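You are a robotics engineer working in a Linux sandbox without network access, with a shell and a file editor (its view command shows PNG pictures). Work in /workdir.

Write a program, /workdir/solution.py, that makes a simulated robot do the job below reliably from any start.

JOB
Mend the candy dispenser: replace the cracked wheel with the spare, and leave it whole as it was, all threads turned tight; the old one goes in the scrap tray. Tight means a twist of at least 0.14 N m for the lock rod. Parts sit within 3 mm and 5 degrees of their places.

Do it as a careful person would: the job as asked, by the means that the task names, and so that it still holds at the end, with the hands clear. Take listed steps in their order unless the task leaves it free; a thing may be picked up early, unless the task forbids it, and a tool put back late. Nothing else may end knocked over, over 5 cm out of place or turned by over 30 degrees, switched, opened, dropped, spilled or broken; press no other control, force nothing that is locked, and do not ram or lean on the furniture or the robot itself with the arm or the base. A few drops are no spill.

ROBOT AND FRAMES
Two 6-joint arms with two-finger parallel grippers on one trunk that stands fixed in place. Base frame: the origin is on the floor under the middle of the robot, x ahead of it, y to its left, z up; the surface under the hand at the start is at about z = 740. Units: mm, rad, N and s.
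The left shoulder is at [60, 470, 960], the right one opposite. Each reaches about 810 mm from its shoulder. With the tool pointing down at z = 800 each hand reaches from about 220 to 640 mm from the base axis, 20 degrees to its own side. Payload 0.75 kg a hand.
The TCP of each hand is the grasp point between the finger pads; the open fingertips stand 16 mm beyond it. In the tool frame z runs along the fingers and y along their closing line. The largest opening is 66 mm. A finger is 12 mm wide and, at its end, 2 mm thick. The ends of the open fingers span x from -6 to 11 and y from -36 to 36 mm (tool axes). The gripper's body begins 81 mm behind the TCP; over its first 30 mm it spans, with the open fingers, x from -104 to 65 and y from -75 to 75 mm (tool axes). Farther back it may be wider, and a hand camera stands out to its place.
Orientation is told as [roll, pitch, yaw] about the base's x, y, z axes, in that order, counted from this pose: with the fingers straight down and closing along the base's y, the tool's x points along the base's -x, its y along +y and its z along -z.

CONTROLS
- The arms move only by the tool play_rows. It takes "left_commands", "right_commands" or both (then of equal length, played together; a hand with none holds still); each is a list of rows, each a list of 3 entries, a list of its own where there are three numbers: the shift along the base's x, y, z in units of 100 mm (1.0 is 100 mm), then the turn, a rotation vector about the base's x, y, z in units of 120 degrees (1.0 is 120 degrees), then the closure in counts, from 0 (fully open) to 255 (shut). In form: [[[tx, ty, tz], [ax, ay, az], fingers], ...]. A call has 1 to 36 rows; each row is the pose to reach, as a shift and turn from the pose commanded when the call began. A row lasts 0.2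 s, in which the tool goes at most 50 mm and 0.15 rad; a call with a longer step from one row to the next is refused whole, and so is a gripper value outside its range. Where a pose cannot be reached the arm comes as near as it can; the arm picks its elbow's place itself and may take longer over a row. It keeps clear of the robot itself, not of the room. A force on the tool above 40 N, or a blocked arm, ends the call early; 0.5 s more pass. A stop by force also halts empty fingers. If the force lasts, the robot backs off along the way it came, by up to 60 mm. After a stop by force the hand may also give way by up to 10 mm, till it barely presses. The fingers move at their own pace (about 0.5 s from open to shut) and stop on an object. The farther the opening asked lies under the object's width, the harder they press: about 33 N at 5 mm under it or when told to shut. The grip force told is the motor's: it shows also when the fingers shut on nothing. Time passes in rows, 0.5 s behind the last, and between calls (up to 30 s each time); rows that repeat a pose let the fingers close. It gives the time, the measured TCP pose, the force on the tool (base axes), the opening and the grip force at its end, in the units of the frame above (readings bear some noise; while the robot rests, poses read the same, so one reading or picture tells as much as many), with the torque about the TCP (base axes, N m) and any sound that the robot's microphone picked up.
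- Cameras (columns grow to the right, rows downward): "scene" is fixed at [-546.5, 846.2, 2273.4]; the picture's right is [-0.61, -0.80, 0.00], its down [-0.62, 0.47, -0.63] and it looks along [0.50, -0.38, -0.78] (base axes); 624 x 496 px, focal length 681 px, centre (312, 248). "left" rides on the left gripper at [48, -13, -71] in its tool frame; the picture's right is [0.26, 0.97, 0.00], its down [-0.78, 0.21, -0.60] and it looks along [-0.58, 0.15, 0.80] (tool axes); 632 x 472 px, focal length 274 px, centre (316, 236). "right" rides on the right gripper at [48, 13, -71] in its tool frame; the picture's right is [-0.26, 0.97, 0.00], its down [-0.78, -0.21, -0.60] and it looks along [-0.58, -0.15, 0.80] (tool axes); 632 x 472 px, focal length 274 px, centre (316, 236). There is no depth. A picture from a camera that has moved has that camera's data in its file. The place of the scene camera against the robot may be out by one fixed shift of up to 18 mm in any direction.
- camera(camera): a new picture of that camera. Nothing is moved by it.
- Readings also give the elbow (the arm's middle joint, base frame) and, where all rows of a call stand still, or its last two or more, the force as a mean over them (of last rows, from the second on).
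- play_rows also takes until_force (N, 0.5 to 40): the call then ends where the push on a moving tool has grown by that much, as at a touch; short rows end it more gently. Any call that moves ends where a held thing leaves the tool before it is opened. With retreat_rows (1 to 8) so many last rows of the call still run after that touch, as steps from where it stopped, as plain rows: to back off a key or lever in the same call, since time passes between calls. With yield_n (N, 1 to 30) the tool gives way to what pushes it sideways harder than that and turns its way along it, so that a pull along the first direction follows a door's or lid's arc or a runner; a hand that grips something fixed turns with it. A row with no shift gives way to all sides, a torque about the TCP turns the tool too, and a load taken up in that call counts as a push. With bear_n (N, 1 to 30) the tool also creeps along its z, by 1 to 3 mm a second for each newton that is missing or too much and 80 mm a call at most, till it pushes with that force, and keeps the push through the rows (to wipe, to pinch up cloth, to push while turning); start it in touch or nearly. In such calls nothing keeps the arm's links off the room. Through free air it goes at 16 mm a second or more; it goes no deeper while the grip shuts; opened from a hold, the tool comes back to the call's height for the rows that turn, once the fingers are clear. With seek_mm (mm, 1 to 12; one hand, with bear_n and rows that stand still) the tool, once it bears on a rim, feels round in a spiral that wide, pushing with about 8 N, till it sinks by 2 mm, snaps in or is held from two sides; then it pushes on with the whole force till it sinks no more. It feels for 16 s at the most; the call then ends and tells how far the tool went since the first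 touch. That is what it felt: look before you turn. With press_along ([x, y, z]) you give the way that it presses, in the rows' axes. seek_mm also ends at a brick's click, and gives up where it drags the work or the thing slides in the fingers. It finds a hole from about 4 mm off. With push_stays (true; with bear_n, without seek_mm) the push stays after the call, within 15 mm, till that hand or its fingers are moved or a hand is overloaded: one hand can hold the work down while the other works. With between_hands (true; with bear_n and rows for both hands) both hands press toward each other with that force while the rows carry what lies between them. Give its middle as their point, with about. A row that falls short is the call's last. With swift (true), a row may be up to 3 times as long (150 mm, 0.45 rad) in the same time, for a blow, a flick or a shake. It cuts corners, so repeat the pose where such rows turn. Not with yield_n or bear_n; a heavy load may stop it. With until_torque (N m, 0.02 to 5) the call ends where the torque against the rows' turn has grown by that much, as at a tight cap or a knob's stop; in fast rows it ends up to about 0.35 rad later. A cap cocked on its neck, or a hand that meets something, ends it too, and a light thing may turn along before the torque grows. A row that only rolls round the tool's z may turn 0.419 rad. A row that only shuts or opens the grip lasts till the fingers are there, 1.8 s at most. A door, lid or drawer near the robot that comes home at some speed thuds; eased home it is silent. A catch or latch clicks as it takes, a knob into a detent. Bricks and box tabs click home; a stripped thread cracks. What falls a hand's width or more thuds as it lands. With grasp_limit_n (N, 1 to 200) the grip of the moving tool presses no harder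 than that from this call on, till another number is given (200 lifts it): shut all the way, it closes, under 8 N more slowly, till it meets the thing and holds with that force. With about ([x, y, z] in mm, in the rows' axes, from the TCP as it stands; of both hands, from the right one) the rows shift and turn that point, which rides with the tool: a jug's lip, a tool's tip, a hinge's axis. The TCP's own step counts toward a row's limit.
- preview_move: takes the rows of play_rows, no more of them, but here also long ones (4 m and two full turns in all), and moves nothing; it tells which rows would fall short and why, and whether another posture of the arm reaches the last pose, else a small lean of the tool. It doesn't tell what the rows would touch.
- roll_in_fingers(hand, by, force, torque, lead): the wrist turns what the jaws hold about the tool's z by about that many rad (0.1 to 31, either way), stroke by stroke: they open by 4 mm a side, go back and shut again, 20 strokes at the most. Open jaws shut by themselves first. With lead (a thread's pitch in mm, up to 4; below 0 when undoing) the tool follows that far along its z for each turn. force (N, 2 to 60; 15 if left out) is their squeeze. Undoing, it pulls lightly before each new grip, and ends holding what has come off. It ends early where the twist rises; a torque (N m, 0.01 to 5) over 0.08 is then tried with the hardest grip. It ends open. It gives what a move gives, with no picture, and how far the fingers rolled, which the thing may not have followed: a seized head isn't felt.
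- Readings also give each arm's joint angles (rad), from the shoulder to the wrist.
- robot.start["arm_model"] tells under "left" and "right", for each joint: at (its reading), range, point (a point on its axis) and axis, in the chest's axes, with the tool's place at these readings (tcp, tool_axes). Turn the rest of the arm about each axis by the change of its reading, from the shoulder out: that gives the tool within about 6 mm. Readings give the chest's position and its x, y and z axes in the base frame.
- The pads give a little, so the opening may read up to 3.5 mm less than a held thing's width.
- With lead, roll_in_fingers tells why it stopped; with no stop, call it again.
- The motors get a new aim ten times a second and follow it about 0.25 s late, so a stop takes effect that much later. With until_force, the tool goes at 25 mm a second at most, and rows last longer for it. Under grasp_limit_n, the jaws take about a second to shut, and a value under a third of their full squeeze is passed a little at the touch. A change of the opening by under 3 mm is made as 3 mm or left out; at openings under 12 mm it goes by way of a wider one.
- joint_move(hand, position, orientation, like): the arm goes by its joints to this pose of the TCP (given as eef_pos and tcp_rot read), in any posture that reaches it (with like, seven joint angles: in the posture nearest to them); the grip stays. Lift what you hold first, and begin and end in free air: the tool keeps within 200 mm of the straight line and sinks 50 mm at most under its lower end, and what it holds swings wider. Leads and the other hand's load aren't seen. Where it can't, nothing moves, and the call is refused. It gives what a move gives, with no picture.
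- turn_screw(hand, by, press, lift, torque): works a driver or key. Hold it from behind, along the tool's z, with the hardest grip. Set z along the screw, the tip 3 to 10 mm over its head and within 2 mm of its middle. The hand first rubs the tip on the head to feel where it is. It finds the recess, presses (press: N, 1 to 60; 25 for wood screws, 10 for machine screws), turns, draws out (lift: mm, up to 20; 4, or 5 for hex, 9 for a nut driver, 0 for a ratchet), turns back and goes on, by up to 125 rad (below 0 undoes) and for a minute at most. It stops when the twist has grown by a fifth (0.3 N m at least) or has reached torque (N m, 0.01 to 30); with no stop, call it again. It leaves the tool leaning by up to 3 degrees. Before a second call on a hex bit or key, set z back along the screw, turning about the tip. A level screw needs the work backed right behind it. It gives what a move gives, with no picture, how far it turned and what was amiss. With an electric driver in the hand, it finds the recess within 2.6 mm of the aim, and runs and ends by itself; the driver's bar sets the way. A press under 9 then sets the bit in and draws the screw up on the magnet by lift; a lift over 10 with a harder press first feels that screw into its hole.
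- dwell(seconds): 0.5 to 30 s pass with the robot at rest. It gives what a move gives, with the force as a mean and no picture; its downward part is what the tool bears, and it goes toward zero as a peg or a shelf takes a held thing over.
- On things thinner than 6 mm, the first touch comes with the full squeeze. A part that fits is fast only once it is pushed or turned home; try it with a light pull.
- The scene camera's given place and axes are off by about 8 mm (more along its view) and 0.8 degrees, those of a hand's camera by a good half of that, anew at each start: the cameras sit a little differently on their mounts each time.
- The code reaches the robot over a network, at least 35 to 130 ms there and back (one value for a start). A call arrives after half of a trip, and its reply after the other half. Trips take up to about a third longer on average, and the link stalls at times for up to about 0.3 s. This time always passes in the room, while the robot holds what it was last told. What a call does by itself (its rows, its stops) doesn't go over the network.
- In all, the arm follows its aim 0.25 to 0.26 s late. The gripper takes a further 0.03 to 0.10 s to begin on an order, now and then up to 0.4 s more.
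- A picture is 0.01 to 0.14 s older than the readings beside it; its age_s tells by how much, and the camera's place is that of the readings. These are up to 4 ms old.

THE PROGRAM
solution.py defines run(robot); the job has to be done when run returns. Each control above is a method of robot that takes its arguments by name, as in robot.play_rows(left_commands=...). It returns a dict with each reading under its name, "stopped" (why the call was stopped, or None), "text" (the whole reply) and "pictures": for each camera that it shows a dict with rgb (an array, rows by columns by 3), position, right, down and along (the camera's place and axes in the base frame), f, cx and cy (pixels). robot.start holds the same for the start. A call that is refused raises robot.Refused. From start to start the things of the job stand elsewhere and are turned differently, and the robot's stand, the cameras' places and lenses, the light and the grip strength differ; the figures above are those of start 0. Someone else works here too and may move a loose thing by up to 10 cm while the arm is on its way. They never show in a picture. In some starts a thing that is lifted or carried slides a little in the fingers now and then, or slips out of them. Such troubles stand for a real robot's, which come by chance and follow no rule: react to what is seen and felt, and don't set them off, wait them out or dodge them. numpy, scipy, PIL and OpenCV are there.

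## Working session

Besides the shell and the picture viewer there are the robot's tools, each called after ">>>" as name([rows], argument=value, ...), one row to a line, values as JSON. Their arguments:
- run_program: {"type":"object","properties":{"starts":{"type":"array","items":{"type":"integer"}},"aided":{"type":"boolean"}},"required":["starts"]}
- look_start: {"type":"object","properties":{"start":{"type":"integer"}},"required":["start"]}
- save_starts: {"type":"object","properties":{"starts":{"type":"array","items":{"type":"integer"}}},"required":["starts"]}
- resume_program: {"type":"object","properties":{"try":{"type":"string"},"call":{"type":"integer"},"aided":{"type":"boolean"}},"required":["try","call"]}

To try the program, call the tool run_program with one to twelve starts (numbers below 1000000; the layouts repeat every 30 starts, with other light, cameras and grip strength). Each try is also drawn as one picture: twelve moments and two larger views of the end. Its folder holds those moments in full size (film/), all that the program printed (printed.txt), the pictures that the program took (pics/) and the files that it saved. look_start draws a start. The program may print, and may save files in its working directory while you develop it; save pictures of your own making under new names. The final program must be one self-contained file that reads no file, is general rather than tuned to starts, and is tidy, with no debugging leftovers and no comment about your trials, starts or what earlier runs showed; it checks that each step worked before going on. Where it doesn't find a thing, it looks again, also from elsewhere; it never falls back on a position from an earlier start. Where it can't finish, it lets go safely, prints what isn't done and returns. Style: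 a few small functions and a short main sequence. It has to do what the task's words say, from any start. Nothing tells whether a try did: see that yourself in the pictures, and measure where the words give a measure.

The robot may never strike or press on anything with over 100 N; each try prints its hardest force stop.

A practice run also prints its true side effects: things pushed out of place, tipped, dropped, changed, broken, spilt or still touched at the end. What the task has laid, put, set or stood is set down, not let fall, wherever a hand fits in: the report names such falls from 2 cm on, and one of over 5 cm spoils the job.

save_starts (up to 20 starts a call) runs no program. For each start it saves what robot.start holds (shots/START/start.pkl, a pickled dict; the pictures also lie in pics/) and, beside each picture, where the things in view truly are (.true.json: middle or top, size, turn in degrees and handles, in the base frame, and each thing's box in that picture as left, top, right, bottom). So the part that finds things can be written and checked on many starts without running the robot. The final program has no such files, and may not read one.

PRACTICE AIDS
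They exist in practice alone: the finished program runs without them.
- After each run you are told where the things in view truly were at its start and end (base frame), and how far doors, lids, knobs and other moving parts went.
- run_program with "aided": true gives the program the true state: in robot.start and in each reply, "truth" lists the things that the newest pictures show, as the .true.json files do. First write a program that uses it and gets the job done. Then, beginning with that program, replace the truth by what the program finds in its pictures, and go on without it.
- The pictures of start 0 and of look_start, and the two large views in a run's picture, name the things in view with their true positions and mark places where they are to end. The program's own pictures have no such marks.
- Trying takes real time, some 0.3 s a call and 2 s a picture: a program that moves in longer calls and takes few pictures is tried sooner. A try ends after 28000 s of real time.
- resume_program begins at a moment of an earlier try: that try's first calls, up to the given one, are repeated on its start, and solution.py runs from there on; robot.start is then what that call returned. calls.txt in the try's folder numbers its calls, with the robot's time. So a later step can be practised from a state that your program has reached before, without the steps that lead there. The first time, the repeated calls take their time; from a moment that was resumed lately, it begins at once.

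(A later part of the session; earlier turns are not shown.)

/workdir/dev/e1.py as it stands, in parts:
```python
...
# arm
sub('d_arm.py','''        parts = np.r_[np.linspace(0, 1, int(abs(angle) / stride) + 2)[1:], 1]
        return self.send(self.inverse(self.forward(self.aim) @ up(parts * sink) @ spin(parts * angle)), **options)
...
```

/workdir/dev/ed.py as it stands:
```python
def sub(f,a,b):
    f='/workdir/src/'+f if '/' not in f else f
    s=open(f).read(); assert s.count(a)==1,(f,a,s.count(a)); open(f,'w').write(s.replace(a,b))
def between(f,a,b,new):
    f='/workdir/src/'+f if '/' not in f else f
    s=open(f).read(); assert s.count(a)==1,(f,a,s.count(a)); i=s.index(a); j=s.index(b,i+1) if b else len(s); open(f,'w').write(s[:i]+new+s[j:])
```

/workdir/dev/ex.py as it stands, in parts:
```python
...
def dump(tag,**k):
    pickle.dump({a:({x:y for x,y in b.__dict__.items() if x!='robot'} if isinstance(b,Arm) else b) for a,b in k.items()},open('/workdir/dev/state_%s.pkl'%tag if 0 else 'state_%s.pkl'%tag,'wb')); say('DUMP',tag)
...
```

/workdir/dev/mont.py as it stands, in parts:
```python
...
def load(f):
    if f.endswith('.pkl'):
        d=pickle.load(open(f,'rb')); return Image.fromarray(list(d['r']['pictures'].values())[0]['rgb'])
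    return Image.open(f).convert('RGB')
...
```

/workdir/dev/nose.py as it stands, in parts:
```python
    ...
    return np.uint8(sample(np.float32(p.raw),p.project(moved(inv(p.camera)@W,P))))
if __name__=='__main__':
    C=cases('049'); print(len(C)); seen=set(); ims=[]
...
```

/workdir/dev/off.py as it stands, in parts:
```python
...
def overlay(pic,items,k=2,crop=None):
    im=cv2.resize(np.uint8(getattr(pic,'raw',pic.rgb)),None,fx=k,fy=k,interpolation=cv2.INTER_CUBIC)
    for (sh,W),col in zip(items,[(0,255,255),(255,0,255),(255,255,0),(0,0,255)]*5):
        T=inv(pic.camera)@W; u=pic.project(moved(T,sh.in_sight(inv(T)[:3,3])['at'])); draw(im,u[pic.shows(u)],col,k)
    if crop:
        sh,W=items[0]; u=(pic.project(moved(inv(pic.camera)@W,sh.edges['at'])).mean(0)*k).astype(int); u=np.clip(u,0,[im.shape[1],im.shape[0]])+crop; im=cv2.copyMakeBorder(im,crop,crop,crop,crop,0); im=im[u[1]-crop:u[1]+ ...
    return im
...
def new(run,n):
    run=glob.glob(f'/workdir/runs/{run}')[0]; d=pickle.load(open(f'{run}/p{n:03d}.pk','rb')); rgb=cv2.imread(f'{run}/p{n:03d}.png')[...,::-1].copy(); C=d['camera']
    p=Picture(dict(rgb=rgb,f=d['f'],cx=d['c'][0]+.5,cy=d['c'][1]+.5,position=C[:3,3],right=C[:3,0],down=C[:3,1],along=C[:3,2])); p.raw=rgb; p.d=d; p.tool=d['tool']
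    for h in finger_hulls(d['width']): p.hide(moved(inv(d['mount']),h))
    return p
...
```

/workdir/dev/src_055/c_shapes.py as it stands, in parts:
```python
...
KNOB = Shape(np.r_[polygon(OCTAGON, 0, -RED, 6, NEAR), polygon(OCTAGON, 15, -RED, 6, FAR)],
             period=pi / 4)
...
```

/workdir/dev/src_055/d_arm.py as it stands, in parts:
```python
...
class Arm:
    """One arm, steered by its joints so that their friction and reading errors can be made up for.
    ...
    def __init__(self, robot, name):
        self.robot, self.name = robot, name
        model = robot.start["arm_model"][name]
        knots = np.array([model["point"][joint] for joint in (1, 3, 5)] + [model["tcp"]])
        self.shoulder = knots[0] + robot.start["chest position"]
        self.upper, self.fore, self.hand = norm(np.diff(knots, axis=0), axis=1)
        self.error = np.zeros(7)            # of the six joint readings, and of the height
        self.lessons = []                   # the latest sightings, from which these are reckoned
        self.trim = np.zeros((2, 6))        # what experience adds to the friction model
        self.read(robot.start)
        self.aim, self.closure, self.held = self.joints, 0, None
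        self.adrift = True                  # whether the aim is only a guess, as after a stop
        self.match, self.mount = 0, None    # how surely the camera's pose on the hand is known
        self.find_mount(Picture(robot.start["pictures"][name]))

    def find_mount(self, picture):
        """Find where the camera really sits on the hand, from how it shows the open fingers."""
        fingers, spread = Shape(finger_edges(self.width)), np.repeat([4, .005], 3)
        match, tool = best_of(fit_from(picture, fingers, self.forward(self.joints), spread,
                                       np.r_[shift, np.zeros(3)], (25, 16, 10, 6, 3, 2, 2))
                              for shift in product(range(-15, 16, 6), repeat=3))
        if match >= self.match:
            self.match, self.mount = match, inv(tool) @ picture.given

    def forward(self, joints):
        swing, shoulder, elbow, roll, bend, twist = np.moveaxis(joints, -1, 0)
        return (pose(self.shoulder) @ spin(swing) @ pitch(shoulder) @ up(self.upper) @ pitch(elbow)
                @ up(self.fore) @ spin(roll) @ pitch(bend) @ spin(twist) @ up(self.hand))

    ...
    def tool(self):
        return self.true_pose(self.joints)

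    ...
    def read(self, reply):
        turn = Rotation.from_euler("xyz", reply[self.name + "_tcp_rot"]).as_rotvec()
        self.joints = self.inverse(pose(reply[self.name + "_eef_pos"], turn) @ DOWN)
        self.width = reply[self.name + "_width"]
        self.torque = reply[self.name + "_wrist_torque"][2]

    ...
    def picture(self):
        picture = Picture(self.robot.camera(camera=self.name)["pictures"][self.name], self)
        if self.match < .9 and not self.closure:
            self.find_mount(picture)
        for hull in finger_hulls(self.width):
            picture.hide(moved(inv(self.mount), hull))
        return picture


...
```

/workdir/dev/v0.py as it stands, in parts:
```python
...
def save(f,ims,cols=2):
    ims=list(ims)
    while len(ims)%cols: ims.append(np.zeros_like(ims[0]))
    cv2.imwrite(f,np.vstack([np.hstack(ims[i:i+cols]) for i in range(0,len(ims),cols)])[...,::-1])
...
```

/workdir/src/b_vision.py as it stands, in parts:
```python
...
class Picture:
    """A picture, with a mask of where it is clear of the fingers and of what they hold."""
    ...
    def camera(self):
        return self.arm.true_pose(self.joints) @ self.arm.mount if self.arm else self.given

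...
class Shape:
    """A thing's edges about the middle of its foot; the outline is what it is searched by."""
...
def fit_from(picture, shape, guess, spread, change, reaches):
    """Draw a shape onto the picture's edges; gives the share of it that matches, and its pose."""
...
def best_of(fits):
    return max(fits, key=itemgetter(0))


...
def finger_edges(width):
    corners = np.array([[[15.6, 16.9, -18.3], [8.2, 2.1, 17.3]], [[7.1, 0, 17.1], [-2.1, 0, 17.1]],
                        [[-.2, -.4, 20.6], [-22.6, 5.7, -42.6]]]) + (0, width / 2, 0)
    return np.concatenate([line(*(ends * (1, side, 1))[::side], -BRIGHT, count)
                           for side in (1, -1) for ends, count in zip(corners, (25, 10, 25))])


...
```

```bash
cd /workdir; awk '$1>=318 && $1<=645' runs/056_start85/log.txt | cut -c1-140 | grep -v "twist 0\.[01]\| bear \|jaws 48.5" | grep -v " fit .*(0\.[0-6]" | awk '{k=$0; sub(/^ *[0-9]+ +[0-9.]+ +/,"",k); if(k!=p) print $1,k; p=k}' | head -100
```

```text
319 twist -4.71 at -2.434 mz -0.08 w 48.6 [302.5 241.8 960.6][-0.5  0.6]y94.4
320 go 4 [302.7 242.5 977.3][-0.2  0.2]y94.3 miss [ 0.2  0.7 -0.5] F8
321 go 4 [303.4 241.8 963.1][-0.1 -0. ]y94.5 miss [0.9 0.1 0.3] F7
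322 jaws 0 30.8 [303.9 241.4 963.1][ 0.1 -0.1]y94.5 F8
324 twist 4.71 at 2.267 mz 0.09 w 30.8 [303.5 239.3 961.7][ 0.2 -0.4]y-174.8
327 twist -4.71 at -2.447 mz 0.01 w 48.6 [303.9 239.4 961.8][ 0.3 -0.3]y95.2
328 jaws 0 31.5 [303.8 239.3 961.8][ 0.3 -0.3]y95.2 F4
330 twist 4.71 at 2.247 mz 0.26 w 31.1 [301.8 241.  958.7][-0.3  0.3]y-173.8
333 twist -4.71 at -2.458 mz -0.03 w 47.9 [301.7 240.4 959. ][-0.3  0.1]y95.9
334 go 4 [302.1 241.4 978. ][0.  0.1]y96.2 miss [0.3 1.  0.2] F9
335 go 4 [302.5 240.2 962.8][-0.  -0.1]y96.4 miss [ 0.8 -0.2 -0. ] F7
336 jaws 0 30.8 [302.5 240.  962.7][0.1 0. ]y96.4 F5
338 twist 4.71 at 2.236 mz 0.06 w 30.8 [303.4 239.7 960.9][0.1 0. ]y-173.2
341 twist -4.71 at -2.474 mz -0.11 w 48.6 [303.9 239.6 961.1][0.4 0. ]y96.5
342 jaws 0 31.1 [303.4 239.5 960.8][ 0.2 -0.1]y96.9 F2
344 twist 4.71 at 2.219 mz 0.2 w 30.8 [301.7 241.4 957.9][-0.4  0.6]y-172.3
347 twist -4.71 at -2.489 mz -0.06 w 48.6 [301.6 241.2 958.1][-0.4  0.6]y97.4
348 go 4 [301.3 241.  978.3][-0.3  0.4]y97.7 miss [-0.3 -0.2  0.5] F8
349 go 4 [300.9 241.3 962.9][-0.4  0.4]y97.8 miss [-0.7  0.1  0.1] F7
350 jaws 0 31.1 [300.9 241.2 963. ][-0.4  0.5]y97.8 F6
389 twist -4.71 at -2.311 mz -0.07 w 48.6 [300.6 241.7 961.1][-0.7  0.7]y87.3
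390 go 4 [300.1 242.2 979.1][-0.1  0.2]y87.4 miss [-0.4  0.5  1.3] F8
391 go 5 [300.8 241.6 964.1][-0.1  0.2]y87.5 miss [ 0.2 -0.1  1.3] F6
392 jaws 0 31.1 [300.9 241.6 963.7][-0.1  0.2]y87.5 F3
456 twist -4.71 at -2.239 mz 0.01 w 48.6 [301.2 243.4 961.9][-0.4  0.6]y83.3
457 jaws 0 31.5 [301.2 243.4 961.9][-0.2  0.6]y83.5 F2
503 twist -4.71 at -2.262 mz 0.0 w 48.6 [299.8 243.5 960.7][-0.7  1.1]y84.4
504 go 4 [299.8 243.1 979.7][-0.1  0.1]y84.2 miss [-0.1 -0.4  1.9] F9
505 go 5 [299.2 243.6 965.4][-0.   0.1]y84.2 miss [-0.7  0.1  2.6] F7
506 jaws 0 30.8 [299.2 243.5 965. ][0. 0.]y84.2 F3
570 twist -4.71 at -2.630 mz -0.05 w 48.6 [298.3 243.9 963.8][-0.3  0.5]y105.5
571 jaws 0 31.5 [298.7 244.  963.9][-0.1  0.6]y105.6 F6
635 go 5 [297.7 242.2 999.7][-0.7  0.7]y-147.6 miss [ 0.3 -0.9  2.9] F9
635 knob_rise  
635 locate  left lid 
636 go 20 [ 283.3  259.  1032.9][ 0.3 -0.4]y-43.6 miss [ 0.4 -0.2  2.9] F14
637 jaws 66.0 65.8 [ 283.3  259.  1032.9][ 0.3 -0.4]y-43.6 F3
638 jump left [ 284.2  258.7 1031.7][ 0.5 -0.4]y-43.4 miss [ 1.3 -0.5  1.7] 
639 PIC 64 left [ 284.2  258.7 1031.7][ 0.5 -0.4]y-43.4 err [ 0.5 -1.  -3.7  2.   1.6] -0.9
639 fit LID (0.96 [298.3 241.  912. ][ 0.  -0.2]y-3.4) d [-2.8 -1.   0. ] c1.00
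640 go 7 [297.3 241.5 993.7][-0.3  0.2]y-43.8 miss [-1.2  0.4 -3.3] F7
641 PIC 65 left [297.3 241.5 993.7][-0.3  0.2]y-43.8 err [ 0.5 -0.9 -3.7  2.   0.9] -0.7
641 fit LID (0.99 [298.  240.7 912. ][ 0.1 -0.2]y-2.7) d [-0.5 -0.4 -0. ] c1.00
641 fit KNOB (0.88 [300.6 240.6 939.7][ 0.4 -0.1]y14.9) d [ 2.5  0.2 -0.3] c0.77
641 fit KNOB (0.88 [300.7 240.6 939.5][ 0.4 -0.1]y16.3) d [ 2.6  0.1 -0.4] c0.77
641 fit KNOB (0.88 [300.6 240.6 939.8][0.4 0. ]y15.3) d [ 2.5  0.2 -2.7] c0.77
641 fit KNOB (0.88 [300.6 240.6 939.6][ 0.4 -0. ]y16.2) d [ 2.6  0.1 -2.8] c0.77
641 fit KNOB (0.85 [300.5 240.7 940. ][0.4 0.1]y15.0) d [ 2.4  0.2 -5.5] c0.77
641 fit KNOB (0.88 [300.5 240.7 939.8][0.4 0.1]y15.9) d [ 2.5  0.2 -5.6] c0.77
641 knob_rise -> (0.00 [300.6 240.6 939.7][ 0.4 -0.1]y14.9)
641 TROUBLE the rod does not get tight
641 recover  the rod does not get tight 
642 jaws 66.0 65.8 [297.7 240.7 993.6][0.  0.1]y-44.1 F7
643 go 5 [ 296.6  240.7 1031.7][-0.2  0.1]y-44.1 miss [-1.1  0.  -1.9] F7
643 tighten_rod  
643 knob_rise  
643 locate  left lid 
644 go 6 [ 278.9  257.2 1030.3][ 0.1 -0.1]y-43.8 miss [-1.1 -0.7  0.3] F10
645 PIC 66 left [ 278.9  257.2 1030.3][ 0.1 -0.1]y-43.8 err [ 0.5 -1.  -3.7  2.   1.1] -0.9
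645 fit LID (0.98 [298.  240.8 912.1][-0.1  0.1]y-2.9) d [0.  0.3 0.1] c1.00
```

```bash
cd /workdir; L=runs/056_start85/log.txt; grep -E "knob_rise ->|fit LID" $L | awk '{k=$0; sub(/^ *[0-9]+ +[0-9.]+ +/,"",k); if(k~/knob_rise/) print $1,substr(p,1,48),substr(k,13); p=k}' | awk 'NR<8 || NR%4==0'; awk '$1>=350 && $1<=635' $L | grep twist | awk '{printf "%s ", ($4<0? "\n|":$8)}' | sed 's/0\././g' | cut -c1-330; echo; ls runs/056_start85/film; cd dev; python3 - <<'E'
import cv2,numpy as np,re
L=open('/workdir/runs/056_start85/log.txt').read().splitlines(); ns=[]
for l in L:
    m=re.search(r'PIC (\d+)',l)
    if m: n=int(m[1])
    if 'knob_rise ->' in l: ns.append(n)
print(ns)
a=[cv2.imread(f'/workdir/runs/056_start85/p{n:03d}.png')[:300,140:500] for n in (ns[0],ns[2],ns[3],ns[-1])]
cv2.imwrite('/workdir/m.png',np.hstack(a))
E
```

```text
30 fit LID (0.99 [298.1 243.2 912.4][ 0.1 -0.1]y-3.  (0.00 [298.4 243.  939.7][-0.3 -0.1]y-13.4)
297 fit LID (0.98 [298.7 244.  912.1][ 0.2 -0.2]y-2.  (5.48 [299.  241.4 944.9][ 0.1 -0.6]y-18.3)
301 fit LID (0.97 [298.7 244.2 912.1][ 0.1 -0.1]y-3.  (5.58 [301.2 239.5 944.9][ 0.  -0.6]y-19.3)
641 fit LID (0.99 [298.  240.7 912. ][ 0.1 -0.2]y-2.  (0.00 [300.6 240.6 939.7][ 0.4 -0.1]y14.9)
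647 fit LID (0.98 [298.5 240.1 911.9][ 0.1 -0.1]y-3.  (0.00 [300.9 240.3 939.8][ 0.3 -0.1]y13.4)
979 fit LID (0.95 [302.2 241.8 911.9][ 0.1 -0.1]y-3.  (0.00 [300.2 241.8 939.9][-0.5 -0.8]y-29.0)
985 fit LID (0.98 [300.3 243.6 911.9][ 0.2 -0. ]y-3.  (0.00 [298.7 243.2 939.7][ 0.  -0.5]y-27.5)
1294 fit LID (0.99 [295.3 244.  912.4][ 0.1 -0.1]y-3.  (0.00 [297.3 244.8 940.5][0.5 1. ]y5.6)
2017 fit LID (1.00 [289.7 241.6 912. ][ 0.1 -0. ]y-2.  (0.00 [292.  242.3 939.6][-0.2 -0.2]y22.2)
2663 fit LID (0.98 [293.5 243.3 911.9][ 0.1 -0.1]y-3.  (0.00 [291.7 243.4 939.7][-0.2 -0.6]y11.9)
3321 fit LID (0.98 [290.1 244.4 912.2][ 0. -0.]y-3.7)  (0.00 [290.  241.9 939.9][-0.2 -0.4]y11.1)
.12 .09 .15 .13 .07 .12 .1 .15 .05 .16 .15 .13 .16 .11 .14 .15 .08 .19 .13 .15 .16 .14 .13 .1 .09 .12 .08 .04 .09 .04 .11 .07 .09 .09 .1 
| .11 .14 .2 .2 .17 .19 .14 .19 .21 .21 .2 .15 .27 .17 .22 .19 .29 .23 .19 .22 .15 .04 .14 .15 .17 .17 .21 .12 .11 .13 .07 .06 .1 .11 .17 .17 .11 .12 .14 .16 .15 .1 .11 .1 .11 .08 .13 .17 .17 .12 .14 .13 .2 .11 .17 .02 .13 .04 .16 .05 
| .05 .07 .13 .13 .13 .09 .06 .11 .07 .17 .08 .08 .15 .04 .09 .19 .1 .13 .11 .08 .16 .13 .2 .1 .15 .12 .15 .16 .11 .13 .12 .15 .18 .16 .2 .15 .15 .14 .13 .06 .11 .14 
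| .1 .13 .21 .16 .26 .14 .18 .28 .23 .23 .24 .21 .23 .26 .23 .31 .19 .31 .18 .23 .18 .16 .23 .26 .16 .19 .18 .23 .2 .14 .18 .07 .11 .13 .16 .17 .21 .14 .1 .13 .22 .2 .14 .14 .13 .11 .12 .11 .09 .11 .03 .15 .03 .12 .17 .16 .14 .16 .1 .1 
| .09 .16 .19 .13 .13 .14 .08 .14 .08 .07 .2 .1 .16 .14 .08 .07 .12 .24 .2 .21 .17 .2 .16 .11 .15 .22 .22 .21 .27 .25 .24 .24 .14 .19 .17 .18 .2 .19 .29 .25 .22 .21 .17 .23 .22 .19 .06 .11 .12 .13 .14 .17 .08 .18 .09 .04 .13 .13 .12 .1 

00_0s.png
01_83s.png
02_224s.png
03_441s.png
04_755s.png
05_1033s.png
06_1561s.png
07_2126s.png
08_2613s.png
09_3051s.png
10_3749s.png
11_4184s.png
[13, 61, 63, 65, 67, 69, 71, 73, 75, 77, 79, 81, 83, 85, 87, 89, 91, 93, 95, 97, 99, 101]
```

View /workdir/m.png

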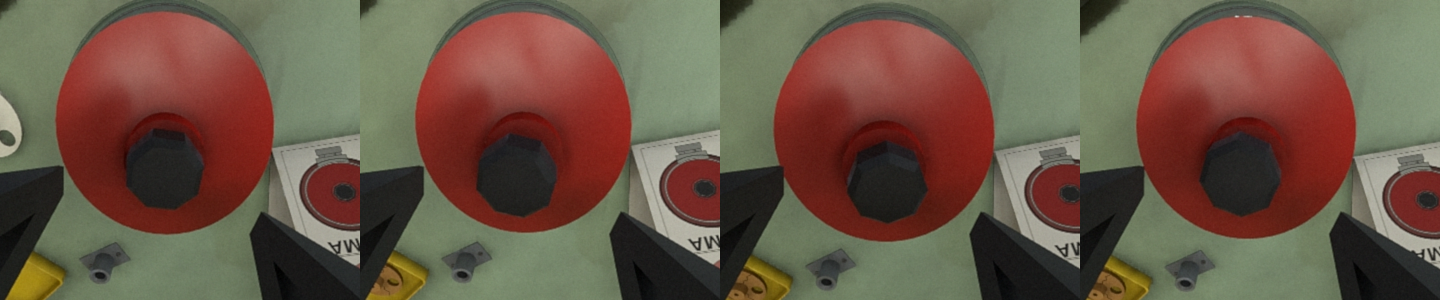

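```bash
cd /workdir; cat > dev/knobs.py <<'E'
import re,glob,sys,numpy as np
from scipy.spatial.transform import Rotation
for r in sorted(sum([glob.glob(f'/workdir/runs/{a}_*/log.txt') for a in sys.argv[1:]],[])):
    o=[]
    for l in open(r):
        m=re.search(r'fit KNOB \((\S+) \[(.*?)\].* d \[(.*)\]',l)
        if m and float(m[1])>best[0]: best=float(m[1]),np.array(m[3].split(),float)
        if 'knob_rise  ' in l: best=0,None
        m=re.search(r'knob_rise -> \((\S+)',l)
        if m: o.append(f'{float(m[1]):.1f}/{np.hypot(*best[1][:2]):.1f}')
    print(r[14:17],r[23:-8],*o)
E
python3 dev/knobs.py 044 049 052 055 056 | paste - - 
```

```text
044 31 0.0/0.2 5.9/1.1 5.8/1.1 1.4/0.9 -0.0/1.4 -0.0/1.3	044 32 0.0/0.1 5.5/0.9 5.9/1.0 0.0/0.9
044 35 0.0/0.1 5.6/0.3 5.6/0.4 0.0/0.5	044 36 0.0/0.2 5.7/1.7 5.5/1.7 0.0/0.8
044 38 -0.0/0.2 0.0/1.6 0.0/1.6 5.6/1.0 5.5/1.1 -0.0/0.8	044 39 0.0/0.2 5.6/0.6 5.6/0.6 0.0/0.6
044 41 0.0/0.3 5.6/1.5 5.6/1.4 -0.0/0.7	044 43 0.0/0.1 5.3/0.6 5.4/0.6 -0.0/0.3
044 44 0.0/0.1 5.6/0.9 5.6/0.9 0.0/0.7	044 46 -0.0/0.3 5.6/0.8 5.2/0.7 -0.0/0.7
044 54 0.0/0.2 0.0/1.6 0.0/1.7 5.5/0.7 5.4/0.7 0.0/0.7	044 59 0.0/0.2 5.6/0.7 5.4/0.5 0.0/0.6
049 33 -0.0/0.4 5.6/0.3 5.3/0.3 -0.0/0.8	049 34 0.0/0.3 0.0/1.4 0.0/1.3 6.0/1.4 6.0/1.4 0.0/0.4
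049 37 0.0/0.3 5.5/0.3 5.4/0.2 0.0/0.3	049 40 0.0/0.2 5.3/0.6 5.3/0.5 0.0/0.2
049 42 -0.0/0.6	049 45 -0.0/0.7 4.9/0.8 4.8/0.9 -0.0/0.5
049 48 -0.0/0.4 5.2/0.5 5.1/0.5 -0.0/0.4	049 49 -0.0/0.4 5.2/1.3 5.2/1.4 -0.0/0.4
049 50 0.0/0.1 6.0/1.0 5.8/1.0 0.0/0.9	049 51 -0.0/0.2 5.5/0.9 5.5/0.9 -0.0/0.8
049 52 -0.0/0.3 5.8/1.1 6.0/1.0 -0.0/1.0	049 53 -0.0/0.4
052 60 -0.0/0.5 -0.0/0.5 -0.0/0.5 -0.0/0.6 -0.0/0.5 -0.0/0.5 -0.0/0.5 -0.0/0.5 -0.0/0.5 -0.0/0.6	052 61 -0.0/0.3 5.6/0.7 5.7/0.8 -0.0/0.3
052 62 0.0/0.1	052 63 -0.0/0.3 5.6/1.8 5.6/1.9 -0.0/0.6
052 64 -0.0/0.2 5.3/2.0 5.8/2.1 -0.0/0.2	052 65 0.0/0.2 6.0/0.1 6.1/0.1 0.0/0.7
052 66 -0.0/0.4 5.7/0.1 5.5/0.1 -0.0/0.1	052 67 0.0/0.2 5.8/1.3 5.7/1.4 0.0/0.4
052 68 -0.0/0.3 5.3/0.6 5.0/0.6 -0.0/0.4	052 69 0.0/0.3 5.2/0.5 5.0/0.5 -0.0/0.4
052 70 -0.0/0.1 5.2/0.8 5.8/0.9 -0.0/0.5	052 72 0.0/0.3 5.6/0.6 5.9/0.6 0.0/0.6
055 60 0.0/0.1	055 62 0.0/0.2 5.5/0.7 5.2/0.7 0.0/0.7
055 71 0.0/0.0 5.7/1.2 5.6/1.2 -0.0/0.8	055 73 -0.0/0.1 5.4/0.8 5.1/0.8 -0.0/0.2
055 74 -0.0/0.4 5.1/0.9 5.1/0.9 -0.0/0.6	055 75 0.0/0.1 5.6/0.9 5.5/1.0 0.0/0.4
055 76 0.0/0.0 5.8/1.3 5.8/1.2 0.0/0.9	055 77 -0.0/0.5 5.2/1.0 5.2/1.1 -0.0/1.0
055 78 0.0/0.1 5.9/1.0 5.8/1.1 0.0/0.4	055 79 0.0/0.3 0.0/1.4 0.0/1.3 5.2/0.4 5.3/0.5 -0.0/0.5
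055 80 0.0/0.1 5.7/0.8 5.6/0.9 0.0/0.6	055 81 0.0/0.2 5.5/0.9 5.6/0.9 -0.0/0.5
056 60 0.0/0.1 4.7/1.7 5.1/1.8 0.0/1.0	056 78 0.0/0.2 5.8/0.9 5.7/0.8 0.0/0.4
056 82 -0.0/0.3 5.4/0.4 5.3/0.4 0.0/0.1	056 83 -0.0/0.5 0.0/1.0 4.7/1.4
056 84 -0.0/0.4 5.0/0.6 5.2/0.7 -0.0/0.6	056 85 0.0/0.2 5.5/2.5 5.6/2.5 0.0/2.5 0.0/2.4 0.0/1.7 0.0/1.7 0.0/2.0 0.0/2.3 0.9/2.4 0.0/2.5 0.0/2.4 0.0/2.3 0.0/1.9 0.0/2.0 0.0/1.7 -0.0/1.6 0.0/2.3 0.0/2.4 0.0/2.3 0.0/2.2 0.0/2.1
056 86 0.0/0.2 5.5/0.9 5.7/0.8 0.0/0.7	056 87 0.0/0.1 5.5/0.6 5.5/0.5 0.0/0.7
056 88 0.0/0.3 5.5/0.6 5.2/0.4 -0.0/0.7	056 89 0.0/0.2 5.5/0.4 5.5/0.4 0.0/0.4
056 90 -0.0/0.4 5.1/0.7 5.3/0.8 0.0/0.5	056 91 0.0/0.2 5.6/1.0 5.6/1.0 0.0/0.5
```

```bash
cd /workdir; L=runs/056_start83/log.txt; awk '($1>=28 && $1<=35)|| ($1>=92 && $1<=99) || ($1>=243 && $1<=266)' $L | cut -c1-130 | grep -v " fit .*(0\.[0-6]" | awk '{k=$0; sub(/^ *[0-9]+ +[0-9.]+ +/,"",k); if(substr(k,1,12)!=p || k~/^go/) print $1,k; p=substr(k,1,12)}' | head -70; cd dev; python3 - <<'E'
import pickle,numpy as np
for n in (0,5,6,11,15,40):
    d=pickle.load(open(f'/workdir/runs/056_start83/p{n:03d}.pk','rb')); print(d['arm'],d['mount'][:3,3].round(1),d['f'],end='; ')
E
```

```text
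28 PIC 12 left [ 346.7  132.4 1030.6][-0.1  0.1]y-49.3 err [-0.5 -0.4 -4.   2.6 -4. ] 3.8
28 fit LID (0.97 [361.5 112.  912.6][-0.4 -0.2]y-0.5) d [-1.7 -1.8  0.6] c1.00
29 go 7 [360.5 112.5 996.5][0. 0.]y-49.9 miss [ 0.5  0.7 -0.5] F7
30 PIC 13 left [360.5 112.5 996.5][0. 0.]y-49.9 err [-0.6 -0.1 -4.3  2.5 -4.5] 4.2
30 fit LID (0.98 [361.  111.9 912.4][-0.1  0.1]y0.0) d [1.  0.  0.4] c1.00
30 fit KNOB (1.00 [361.3 111.6 939.2][ 0.1 -0.1]y8.8) d [ 0.4 -0.3 -0.9] c0.80
30 knob_rise -> (-0.00 [361.3 111.6 939.2][ 0.1 -0.1]y8.8)
31 go 7 [361.5 111.4 961.7][-0.   0.1]y-58.8 miss [ 0.2 -0.2 -1. ] F8
33 jaws 48.5 48.0 [361.5 111.8 961.7][-0.1  0.2]y-58.8 F7
34 twist 2.36 at 2.592 mz 0.0 w 48.0 [361.5 111.5 961.7][-0.1  0.2]y166.1
35 jaws 0 36.3 [361.6 111.4 961.7][-0.1  0.2]y166.1 F6
35 TROUBLE the fingers missed the knob
35 recover  the fingers missed the knob 
92 twist -0.07 at 2.549 mz -0.08 w 30.4 [360.1 110.3 968.3][-0.3 -0.3]y168.8
93 twist -4.64 at -2.087 mz -0.05 w 30.4 [359.4 110.1 969. ][-0.4 -0.3]y74.4
95 jaws 48.5 48.4 [359.5 110.2 969. ][-0.3 -0.2]y74.4 F6
96 twist 4.71 at 2.618 mz 0.01 w 48.4 [359.4 110.2 969. ][-0.4 -0.2]y164.8
97 go 3 [360.2 110.1 977.3][-0.4 -0.4]y164.6 miss [ 0.8 -0.  -1. ] F9
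98 go 4 [359.6 110.9 962.7][-0.4 -0.4]y164.6 miss [ 0.2  0.7 -0.6] F7
99 jaws 0 35.9 [359.7 111.  962.8][-0.4 -0.4]y164.6 F6
99 TROUBLE the fingers missed the knob
99 recover  the fingers missed the knob 
243 go 5 [300.4 -20.  767.2][ 0.  17.2]y90.3 miss [0.5 1.5 4.1] F14
244 jaws 41.3 41.7 [300.7 -19.9 766.7][ 0.  17.1]y90.3 F3
245 go 5 [300.6 -28.7 798. ][ 0.3 17.3]y90.9 miss [-0.1  0.7  0.8] F14
245 locate  left spare wheel 
247 go 34 [ 229.5 -471.3 1070. ][-0.2 -0.2]y0.2 miss [-0.5 -1.3 -0. ] F8
248 go 29 [289.6   2.8 948.6][-0.1  0. ]y-63.9 miss [ 0.1 -1.2 -2.4] F8
249 PIC 40 left [289.6   2.8 948.6][-0.1  0. ]y-63.9 err [-0.4 -0.1 -4.3  2.3 -6.2] 5.6
249 fit WHEEL_WHITE (0.87 [273.5 -22.3 739.6][-0.1  0.6]y67.1) d [-2.1  1.2 -0.4] c0.93
249 plan  left spare wheel <3> 
249 plan -> ([-2.1 -2.1 26. ][-0. -0.]y-135.0 [364.1 109.9 810. ][0. 0.]y47.2)
249 pick  left spare wheel [-2.1 -2.1 26. ][-0. -0.]y-135.0 
250 go 14 [274.2 -23.8 794.9][ 0.2 -0.1]y-67.9 miss [-0.2  0.4 -2.8] F7
251 PIC 41 left [274.2 -23.8 794.9][ 0.2 -0.1]y-67.9 err [-0.5 -0.1 -4.3  2.4 -6.1] 5.1
251 fit WHEEL_WHITE (0.87 [274.1 -23.  740. ][-0.   0.1]y67.2) d [ 0.7 -1.1 -0. ] c0.75
252 jaws 41.3 41.0 [273.7 -22.9 794.8][0.  0.2]y-67.8 F16
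253 go 6 [276.4 -27.9 771. ][ 0.3 -0.4]y-67.9 miss [ 1.2 -2.2  5. ] F20
254 go 3 [274.5 -23.6 779.4][0.2 0.1]y-67.8 miss [-0.6  2.1 -1.6] F20
255 go 4 [276.7 -28.2 771. ][ 0.5 -0.5]y-67.9 miss [ 1.6 -2.5  5. ] F16
256 go 3 [274.1 -24.1 780.1][ 0.1 -0.1]y-67.8 miss [-1.1  1.6 -0.9] F22
257 go 4 [275.6 -27.2 771. ][ 0.4 -0.6]y-67.7 miss [ 0.5 -1.6  5. ] F21
258 go 3 [275.2 -26.2 780. ][ 0.4 -0.6]y-67.8 miss [ 0.1 -0.6 -0.9] F21
259 go 4 [275.3 -26.6 770.9][ 0.4 -0.8]y-67.8 miss [ 0.2 -1.   5. ] F17
260 go 3 [276.1 -25.2 781.6][ 0.1 -0.2]y-67.5 miss [1.  0.4 0.7] F6
261 go 4 [276.5 -26.7 771.1][ 0.4 -0.7]y-67.3 miss [ 1.4 -1.   5.1] F19
262 go 3 [276.  -25.2 781.3][-0.  0.]y-67.7 miss [0.8 0.4 0.3] F9
263 go 4 [276.  -25.9 770.8][ 0.1 -0.3]y-67.6 miss [ 0.8 -0.3  4.8] F19
264 jaws 0 0.0 [275.2 -27.4 771. ][ 0.2 -0.6]y-67.6 F3
265 jaws 41.3 41.7 [275.4 -27.3 771.1][ 0.3 -0.5]y-67.6 F1
266 go 5 [275.3 -27.6 803.6][ 0.3 -0.8]y-67.9 miss [ 0.1 -0.7  0.5] F8
266 TROUBLE the fingers missed the spare wheel
266 recover  the fingers missed the spare wheel 
right [ 47.4  15.5 -72.8] 273.8; right [ 47.4  15.5 -72.8] 273.8; left [ 50.9 -11.8 -70.1] 273.8; left [ 50.9 -11.8 -70.1] 273.8; left [ 50.9 -11.8 -70.1] 273.8; left [ 50.9 -11.8 -70.1] 273.8; 
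```

```bash
cd /workdir/dev; cat > fm.py <<'E'
from off import *
ims=[]
for run,n in (('056_start83',6),('056_start83',41)):
    p=new(run,n); p.clear[:]=1; F=Shape(finger_edges(p.d['width']))
    print(fit_from(p,F,p.tool,np.repeat([4,.005],3),np.zeros(6),(2,2))[0])
    R=[fit_from(p,F,p.tool,np.repeat([4,.005],3),np.r_[s,0,0,0.],(25,16,10,6,3,2,2)) for s in product(range(-24,25,8),repeat=3)]
    R.sort(key=lambda r:-r[0]); seen=[]
    for s,t in R:
        m=(inv(t)@p.camera)[:3,3]
        if all(norm(m-x)>3 for x in seen) and len(seen)<4: seen.append(m); print(round(s,2),m)
    ims.append(overlay(p,[(F,p.tool)],k=1))
save('/workdir/m.png',ims,2)
E
python3 fm.py
```

```text
0.8666666666666667
0.93 [ 52.8  -15.15 -77.05]
0.87 [ 50.9  -11.22 -70.35]
0.64 [ 57.94 -25.52 -79.23]
0.62 [ 47.91 -15.88 -66.76]
0.9
1.0 [ 52.8  -15.27 -77.01]
0.9 [ 51.   -11.47 -70.29]
0.61 [ 47.92 -15.85 -66.71]
0.48 [ 54.67 -13.77 -67.14]
```

View /workdir/m.png

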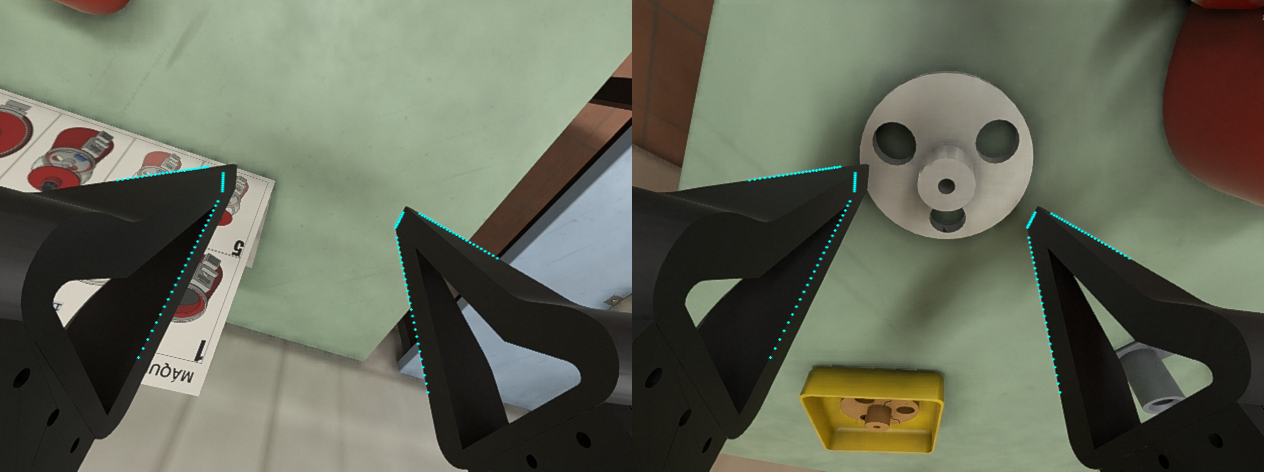

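```bash
cd /workdir/dev; nproc; cat > fm2.py <<'E'
import os; os.environ['OMP_NUM_THREADS']='1'; os.environ['OPENBLAS_NUM_THREADS']='1'
from off import *
from multiprocessing import Pool
cv2.setNumThreads(1)
NOM={'left':np.array([48,-13,-71.]),'right':np.array([48,13,-71.])}
def top(p):
    F=Shape(finger_edges(65.9)); m=p.d['mount'].copy(); m[:3,3]=NOM[p.d['arm']]; tool=p.camera@inv(m)
    R=sorted([fit_from(p,F,tool,np.repeat([4,.005],3),np.r_[s,0,0,0.],(25,16,10,6,3,2,2)) for s in product(range(-15,16,6),repeat=3)],key=lambda r:-r[0])
    M=[(inv(t)@p.camera)[:3,3] for s,t in R]; k=next(i for i,x in enumerate(M) if norm(x-M[0])>2.5)
    return R[0][0],R[k][0],sum(norm(x-M[0])<1.5 for x in M),*M[0]
def job(a):
    run,first=a; P=[new(run,n) for n in range(first,first+6)]; p=P[0]; p.clear[4:-4,4:-4]=1; A=[q.rgb for q in P]; out=[]
    for k in (1,3,6):
        c=np.max(A[:k],0); p.rgb=np.maximum(c,.4*np.median(c,(0,1))).astype(np.float32); out.append(top(p))
    return run,first,np.array(out)
if __name__=='__main__':
    jobs=[(r,f) for r in sorted(os.listdir('/workdir/runs')) if r[:3] in('044','049','052','055','056') for f in (0,6)]
    R=Pool(os.cpu_count()).map(job,jobs); pickle.dump(R,open('fm2.pk','wb')); A=np.array([r[2] for r in R])
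    for k in range(3): print(k,'best',np.percentile(A[:,k,0],[0,5,50]),'second',np.percentile(A[:,k,1],[50,95,100]),'margin',np.percentile(A[:,k,0]-A[:,k,1],[0,5,50]),'hits',np.percentile(A[:,k,2],[0,5,50]),'diff',np.percentile(norm(A[:,k,3:]-A[:,2,3:],axis=1),[50,95,100]))
    for run,first,o in R:
        n=15 if first else 5; 
        try: used=new(run,n).d['mount'][:3,3]
        except: continue
        if norm(used-o[2,3:])>1 or o[2,0]-o[2,1]<.12: print(run,first,o[2],used)
E
time timeout 560 python3 fm2.py
```

```text
2
0 best [0.82 0.86 0.99] second [0.5  0.77 0.82] margin [0.12 0.18 0.47] hits [  4.    64.95 125.  ] diff [0.08 0.2  0.33]
1 best [0.99 1.   1.  ] second [0.55 0.79 0.83] margin [0.17 0.21 0.45] hits [  9.    54.55 114.  ] diff [0.03 0.08 0.11]
2 best [1. 1. 1.] second [0.57 0.78 0.82] margin [0.18 0.22 0.43] hits [  7.   50.8 104. ] diff [0. 0. 0.]
052_start60 6 [  1.     0.69   7.    32.12 -11.97 -57.9 ] [ 50.19 -16.18 -72.6 ]
056_start83 6 [  1.     0.71  90.    52.9  -15.18 -77.25] [ 50.86 -11.77 -70.05]
real	3m42.929s
user	7m13.901s
sys	0m1.832s
```

```bash
cd /workdir/dev; python3 - <<'E'
from ed import *
between('d_arm.py','''        self.match, self.mount = 0, None''','''    def forward(self''','''        self.match, self.mount = 0, None    # how surely the camera's pose on the hand is known
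        self.brightest = 0                  # for each pixel, of the pictures that this rests on
        self.find_mount(robot.start["pictures"][name])

    def find_mount(self, data):
        """Find where the camera really sits on the hand, by the open fingers' dark outline."""
        self.brightest = np.maximum(self.brightest, data["rgb"])
        dark = .4 * np.median(self.brightest, (0, 1))
        picture = Picture({**data, "rgb": np.maximum(self.brightest, dark)})
        fingers, spread = Shape(finger_edges(self.width)), np.repeat([4, .005], 3)
        self.match, tool = best_of(fit_from(picture, fingers, self.forward(self.joints), spread,
                                            np.r_[shift, np.zeros(3)], (25, 16, 10, 6, 3, 2, 2))
                                   for shift in product(range(-20, 21, 8), repeat=3))
        self.mount = inv(tool) @ picture.given

''')
sub('d_arm.py','''        picture = Picture(self.robot.camera(camera=self.name)["pictures"][self.name], self)
        if self.match < .9 and not self.closure:
            self.find_mount(picture)
''','''        data = self.robot.camera(camera=self.name)["pictures"][self.name]
        if self.match < .97 and not self.closure:
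            self.find_mount(data)
        picture = Picture(data, self)
''')
E
cat > fm3.py <<'E'
import os; os.environ['OMP_NUM_THREADS']='1'; os.environ['OPENBLAS_NUM_THREADS']='1'
from off import *
from multiprocessing import Pool
import types
cv2.setNumThreads(1)
NOM={'left':np.array([48,-13,-71.]),'right':np.array([48,13,-71.])}
def job(r):
    run,first,o=r; a=types.SimpleNamespace(brightest=0,match=0,joints=None); k=0
    while a.match<.97 and k<6:
        p=new(run,first+k); k+=1; m=p.d['mount'].copy(); m[:3,3]=NOM[p.d['arm']]; C=p.tool@m; a.width=p.d['width']; a.forward=lambda j: p.tool
        Arm.find_mount(a,dict(rgb=p.raw,f=p.focal,cx=p.centre[0]+.5,cy=p.centre[1]+.5,position=C[:3,3],right=C[:3,0],down=C[:3,1],along=C[:3,2]))
    return k,a.match,*(a.mount[:3,3]-o[2,3:])
if __name__=='__main__':
    R=np.array(Pool(2).map(job,pickle.load(open('fm2.pk','rb')))); print(np.percentile(R,[0,5,50,95,100],axis=0).T)
E
time python3 fm3.py; cd ..; awk '($1>=228 && $1<=246)' runs/056_start90/log.txt | cut -c1-130 | grep -v " fit .*(0\.[0-6]" | awk '{k=$0; sub(/^ *[0-9]+ +[0-9.]+ +/,"",k); if(substr(k,1,12)!=p || k~/^go/) print $1,k; p=substr(k,1,12)}'
```

```text
[[ 1.    1.    1.    2.    3.  ]
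 [ 0.97  0.98  1.    1.    1.  ]
 [-0.1  -0.04  0.06  0.14  0.24]
 [-0.08 -0.05  0.02  0.12  0.17]
 [-0.45 -0.33 -0.09  0.16  0.33]]
228 go 26 [255.7 177.8 905.2][0.4 0.1]y-49.9 miss [-0.7 -0.   1.3] F6
229 PIC 43 left [255.7 177.8 905.2][0.4 0.1]y-49.9 err [ 0.1 -0.1 -0.6  3.  -0.7] 1.3
229 fit DISC_GREY (0.82 [254.7 179.3 883.7][-0.2 -0.1]y-27.7) d [ 0.4 -0.3  0.6] c0.14
229 fit BASE (0.98 [290.9 209.1 740.1][-0. -0.]y-27.6) d [0.7 0.  0.1] c0.66
229 enter left [290.8 209.1 834. ][0. 0.]y-27.6 30 
230 go 6 [291.9 207.2 903.7][ 0.6 -0.1]y-50.3 miss [ 0.  -0.4  0.1] F10
231 PIC 44 left [291.9 207.2 903.7][ 0.6 -0.1]y-50.3 err [ 0.1 -0.1 -0.6  3.  -0.7] 1.3
231 fit DISC_GREY (0.79 [291.  208.7 882. ][-0.2  0.2]y-28.1) d [-0.  -0.  -0.1] c0.26
232 go 4 [292.6 206.8 890.3][0.6 0. ]y-50.3 miss [ 0.7 -0.9  0.7] F5
233 go 3 [292.3 208.1 903.5][ 0.5 -0. ]y-50.3 miss [ 0.5  0.5 -1.1] F9
234 go 4 [291.  207.9 889.3][ 0.6 -0.2]y-50.3 miss [-0.9  0.2 -0.3] F5
235 go 5 [291.6 207.3 877.1][ 0.7 -0.1]y-50.4 miss [-0.3 -0.3  0.5] F6
236 go 5 [292.1 207.2 867.9][ 0.9 -0.5]y-50.4 miss [ 0.2 -0.5  7.3] F25
237 PIC 45 left [292.1 207.2 867.9][ 0.9 -0.5]y-50.4 err [ 0.1 -0.1 -0.6  3.  -0.7] 1.3
237 fit DISC_BRIGHT (0.87 [291.2 208.6 846.6][ 0.1 -0.3]y-28.0) d [-0.1  0.1  0.3] c0.59
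238 STOPPED stopped in row 6 (left hand): the force on the tool passed its limit at 47 N (the readings are from after the
238 TROUBLE stopped in row 6 (left hand): the force on the tool passed its limit at 47 N (the readings are from after the
238 recover  stopped in row 6 (left hand): the force on the tool passed its limit at 47 N (the readings are from after the
239 go 4 [291.5 207.7 885.7][ 0.9 -0.5]y-50.5 miss [ 0.1  0.1 -1.7] F8
239 set_down  left [320.  20. 740.][0. 0.]y-28.1 {'anyhow': True}
240 go 19 [321.1  19.2 818.5][ 0.8 -0.2]y-50.4 miss [ 0.1  0.6 -2.8] F5
241 jump left [321.   19.1 818.6][ 0.7 -0.3]y-50.4 miss [ 0.   0.5 -2.7] 
242 PIC 46 left [321.   19.1 818.6][ 0.7 -0.3]y-50.4 err [ 0.1 -0.1 -0.6  3.  -0.7] 1.3
242 fit DISC_GREY (0.87 [319.8  20.8 798.2][ 0.9 -1.3]y-27.8) d [-0.1  0.2  0.9] c0.79
243 go 11 [320.6  19.2 767.9][ 1.4 -1.5]y-50.6 miss [-0.2  0.4 -2.6] F5
244 go 4 [322.   17.7 760.1][ 1.4 -1.5]y-50.5 miss [ 1.2 -1.1  3.6] F16
245 jaws 41.3 41.2 [321.2  18.7 760.5][ 1.2 -1.3]y-50.6 F7
246 go 5 [321.6  19.6 793.6][ 1.1 -1. ]y-50.6 miss [1.1 0.2 1.2] F8
246 put_back  brush disc 
246 locate  left dispenser 
real	1m48.649s
user	3m29.988s
sys	0m0.555s
```

```bash
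cd /workdir; cat dev/st.py | head -30; python3 dev/st.py 056_start91 | cut -c1-220 | tail -24; grep "knob_rise ->" runs/056_start91/log.txt | cut -c1-100
```

```text
# per-stroke summary: hand xyz at grip / after turn / after opening, lid-axis (disc) true xy and base yaw
import sys,re,numpy as np
for run in sys.argv[1:]:
    print('==',run); b=None; out=''; ref=None; on=False; last=None
    for l in open(f'/workdir/runs/{run}/log.txt'):
        v=[float(x) for x in re.findall(r'-?\d+\.?\d*',l[l.find('['):])] if '[' in l else []
        if 'TRUE brush' in l: d=v[:2]
        if 'TRUE candy dispenser base' in l: b=v[3]
        if 'knob_rise ->' in l: ref=np.array(v[:3]); ref[2]=900; out+='\nRISE'+l.split('(')[1].split()[0]+' '; d0=np.array(d); on=True
        if re.search(r' (set_aside|pick) ',l): on=False
        if not on: continue
        f=lambda v:'%.0f,%.0f,%.0f'%tuple(np.array(v[:3])-ref)
        if ' jaws 0 ' in l: out+=' ['+f(v)
        if ' twist ' in l and float(l.split(' w ')[1].split()[0])<40: last=f(v)+' m'+l.split('mz ')[1].split()[0][1:]
        if ' jaws 48.5' in l and last: out+=f' {last} B%.0f,%.0f,%.0f]'%(*(d-d0),b); last=None
    print(out.replace('-0,','0,'))
== 056_start91
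 30   65.7   knob_rise -> (0.00 [486.7 139.4 939.6][0.1 0.5]y7.9)
297  598.2    knob_rise -> (5.59 [488.4 149.  945.1][0.2 0.4]y6.0)
301  604.7   knob_rise -> (5.61 [488.3 149.3 945.2][0.2 0.3]y5.9)
430  787.2   knob_rise -> (0.00 [488.5 149.2 939.7][-0.7 -0.7]y-21.9)Traceback (most recent call last):
  File "/workdir/dev/st.py", line 9, in <module>
    if 'knob_rise ->' in l: ref=np.array(v[:3]); ref[2]=900; out+='\nRISE'+l.split('(')[1].split()[0]+' '; d0=np.array(d); on=True
                                                                                                                       ^
NameError: name 'd' is not defined. Did you mean: 'id'?
```

```bash
cd /workdir; L=runs/056_start91/log.txt; grep -E "fit (LID|BASE|DISC_BRIGHT) " $L | awk '{print $1,$4,$6,$7,$8,$9,$10,$11,$12}' | awk '$1!=p{print substr($0,1,62)} {p=$1}' | awk 'NR>3 && NR<22' | paste - -; awk '$1>=31 && $1<=104' $L | grep -E "twist|jaws 0" | cut -c12-110 | sed 's/  */ /g' | head -14
```

```text
28 LID [485.9 140.9 912. ][ 0.1 -0.2]y-0.4) d	30 LID [486.3 140.1 912.2][ 0. -0.2]y-0.5) d [
98 LID [488.2 149.6 912.2][ 0.1 -0.1]y-0.5) d [-3.3	100 LID [488.7 148.9 912.1][-0.1 0.1]y-0.6) d [ 0.5
110 LID [419.8 561.3 799.1][ 0. -0.3]y60.0) d [	118 DISC_BRIGHT [489.1 149.3 833.8][ 0.4 -0. ]y-70.7) d
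120 DISC_BRIGHT [489.1 149.5 833.4][ 0.3 -0.1]y-70.8) d [-0.1	133 DISC_BRIGHT [488.8 149.4 834. ][ 0.2 -0.1]y-70.7) d
135 DISC_BRIGHT [489. 148.8 834. ][-0.1 -0.1]y-70.8) d [	148 BASE [489.5 148.2 739.5][-0. 0.1]y-70.8) d [ 0.6
150 BASE [489.2 148.7 740.1][ 0. -0.]y-70.8) d [-0.2	187 BASE [489.5 148.6 739.6][0.1 0.1]y-70.8) d [ 0.4
196 BASE [489.7 148.6 740.4][-0. 0.]y-71.0) d [-0.3 0.1	213 BASE [489.7 148.6 739.6][ 0.1 -0. ]y-71.0) d
215 BASE [489.8 148.2 739.9][0.1 0.1]y-71.0) d [-0.2 -0.3	224 BASE [490.3 147.9 740.4][-0. 0.]y-71.0) d [ 0.3
230 DISC_BRIGHT [490.2 148.1 838.4][-0.2 0.3]y-71.2) d [0. 0.	237 DISC_BRIGHT [489.2 147.8 834.3][-0.1 0.1]y-69.9) d [-1. -0
 twist 2.36 at 2.730 mz 0.0 w 48.0 [484.9 140.8 956.5][-0.1 0.4]y165.7
 jaws 0 30.4 [484.4 140.6 964. ][-0.1 0.4]y165.6 F2
 twist -0.60 at 2.130 mz -0.04 w 30.4 [484.8 140.8 964.2][0.2 0.5]y-160.0
 twist -4.11 at -1.974 mz -0.11 w 30.4 [486.9 144.6 964.7][0.2 0.8]y75.5
 twist 4.71 at 2.733 mz 0.0 w 48.4 [486.7 145.1 964.3][-0.3 0.6]y166.0
 jaws 0 30.4 [486.1 143.8 964.2][-0.1 0.4]y165.6 F13
 twist -0.07 at 2.668 mz -0.09 w 30.4 [486. 143.6 964.3][-0.1 0.5]y169.5
 twist -4.64 at -1.965 mz -0.07 w 30.4 [487.5 144.9 965. ][-0. 0.5]y75.2
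 twist 4.71 at 2.735 mz 0.07 w 48.4 [487.4 145.2 965.5][-0.1 0.5]y166.0
 jaws 0 30.4 [487. 144.5 965.5][-0. 0.6]y165.6 F14
 twist -0.07 at 2.673 mz -0.09 w 30.4 [487. 144.2 965.5][0. 0.6]y169.3
 twist -4.64 at -1.968 mz -0.03 w 30.4 [486.8 144.5 966.4][-0.1 0.5]y75.3
 twist 4.71 at 2.732 mz 0.02 w 48.4 [486.2 145. 965.2][-0.3 0.7]y166.0
 jaws 0 30.4 [486.2 144.9 965.1][-0.3 0.6]y165.7 F22
```

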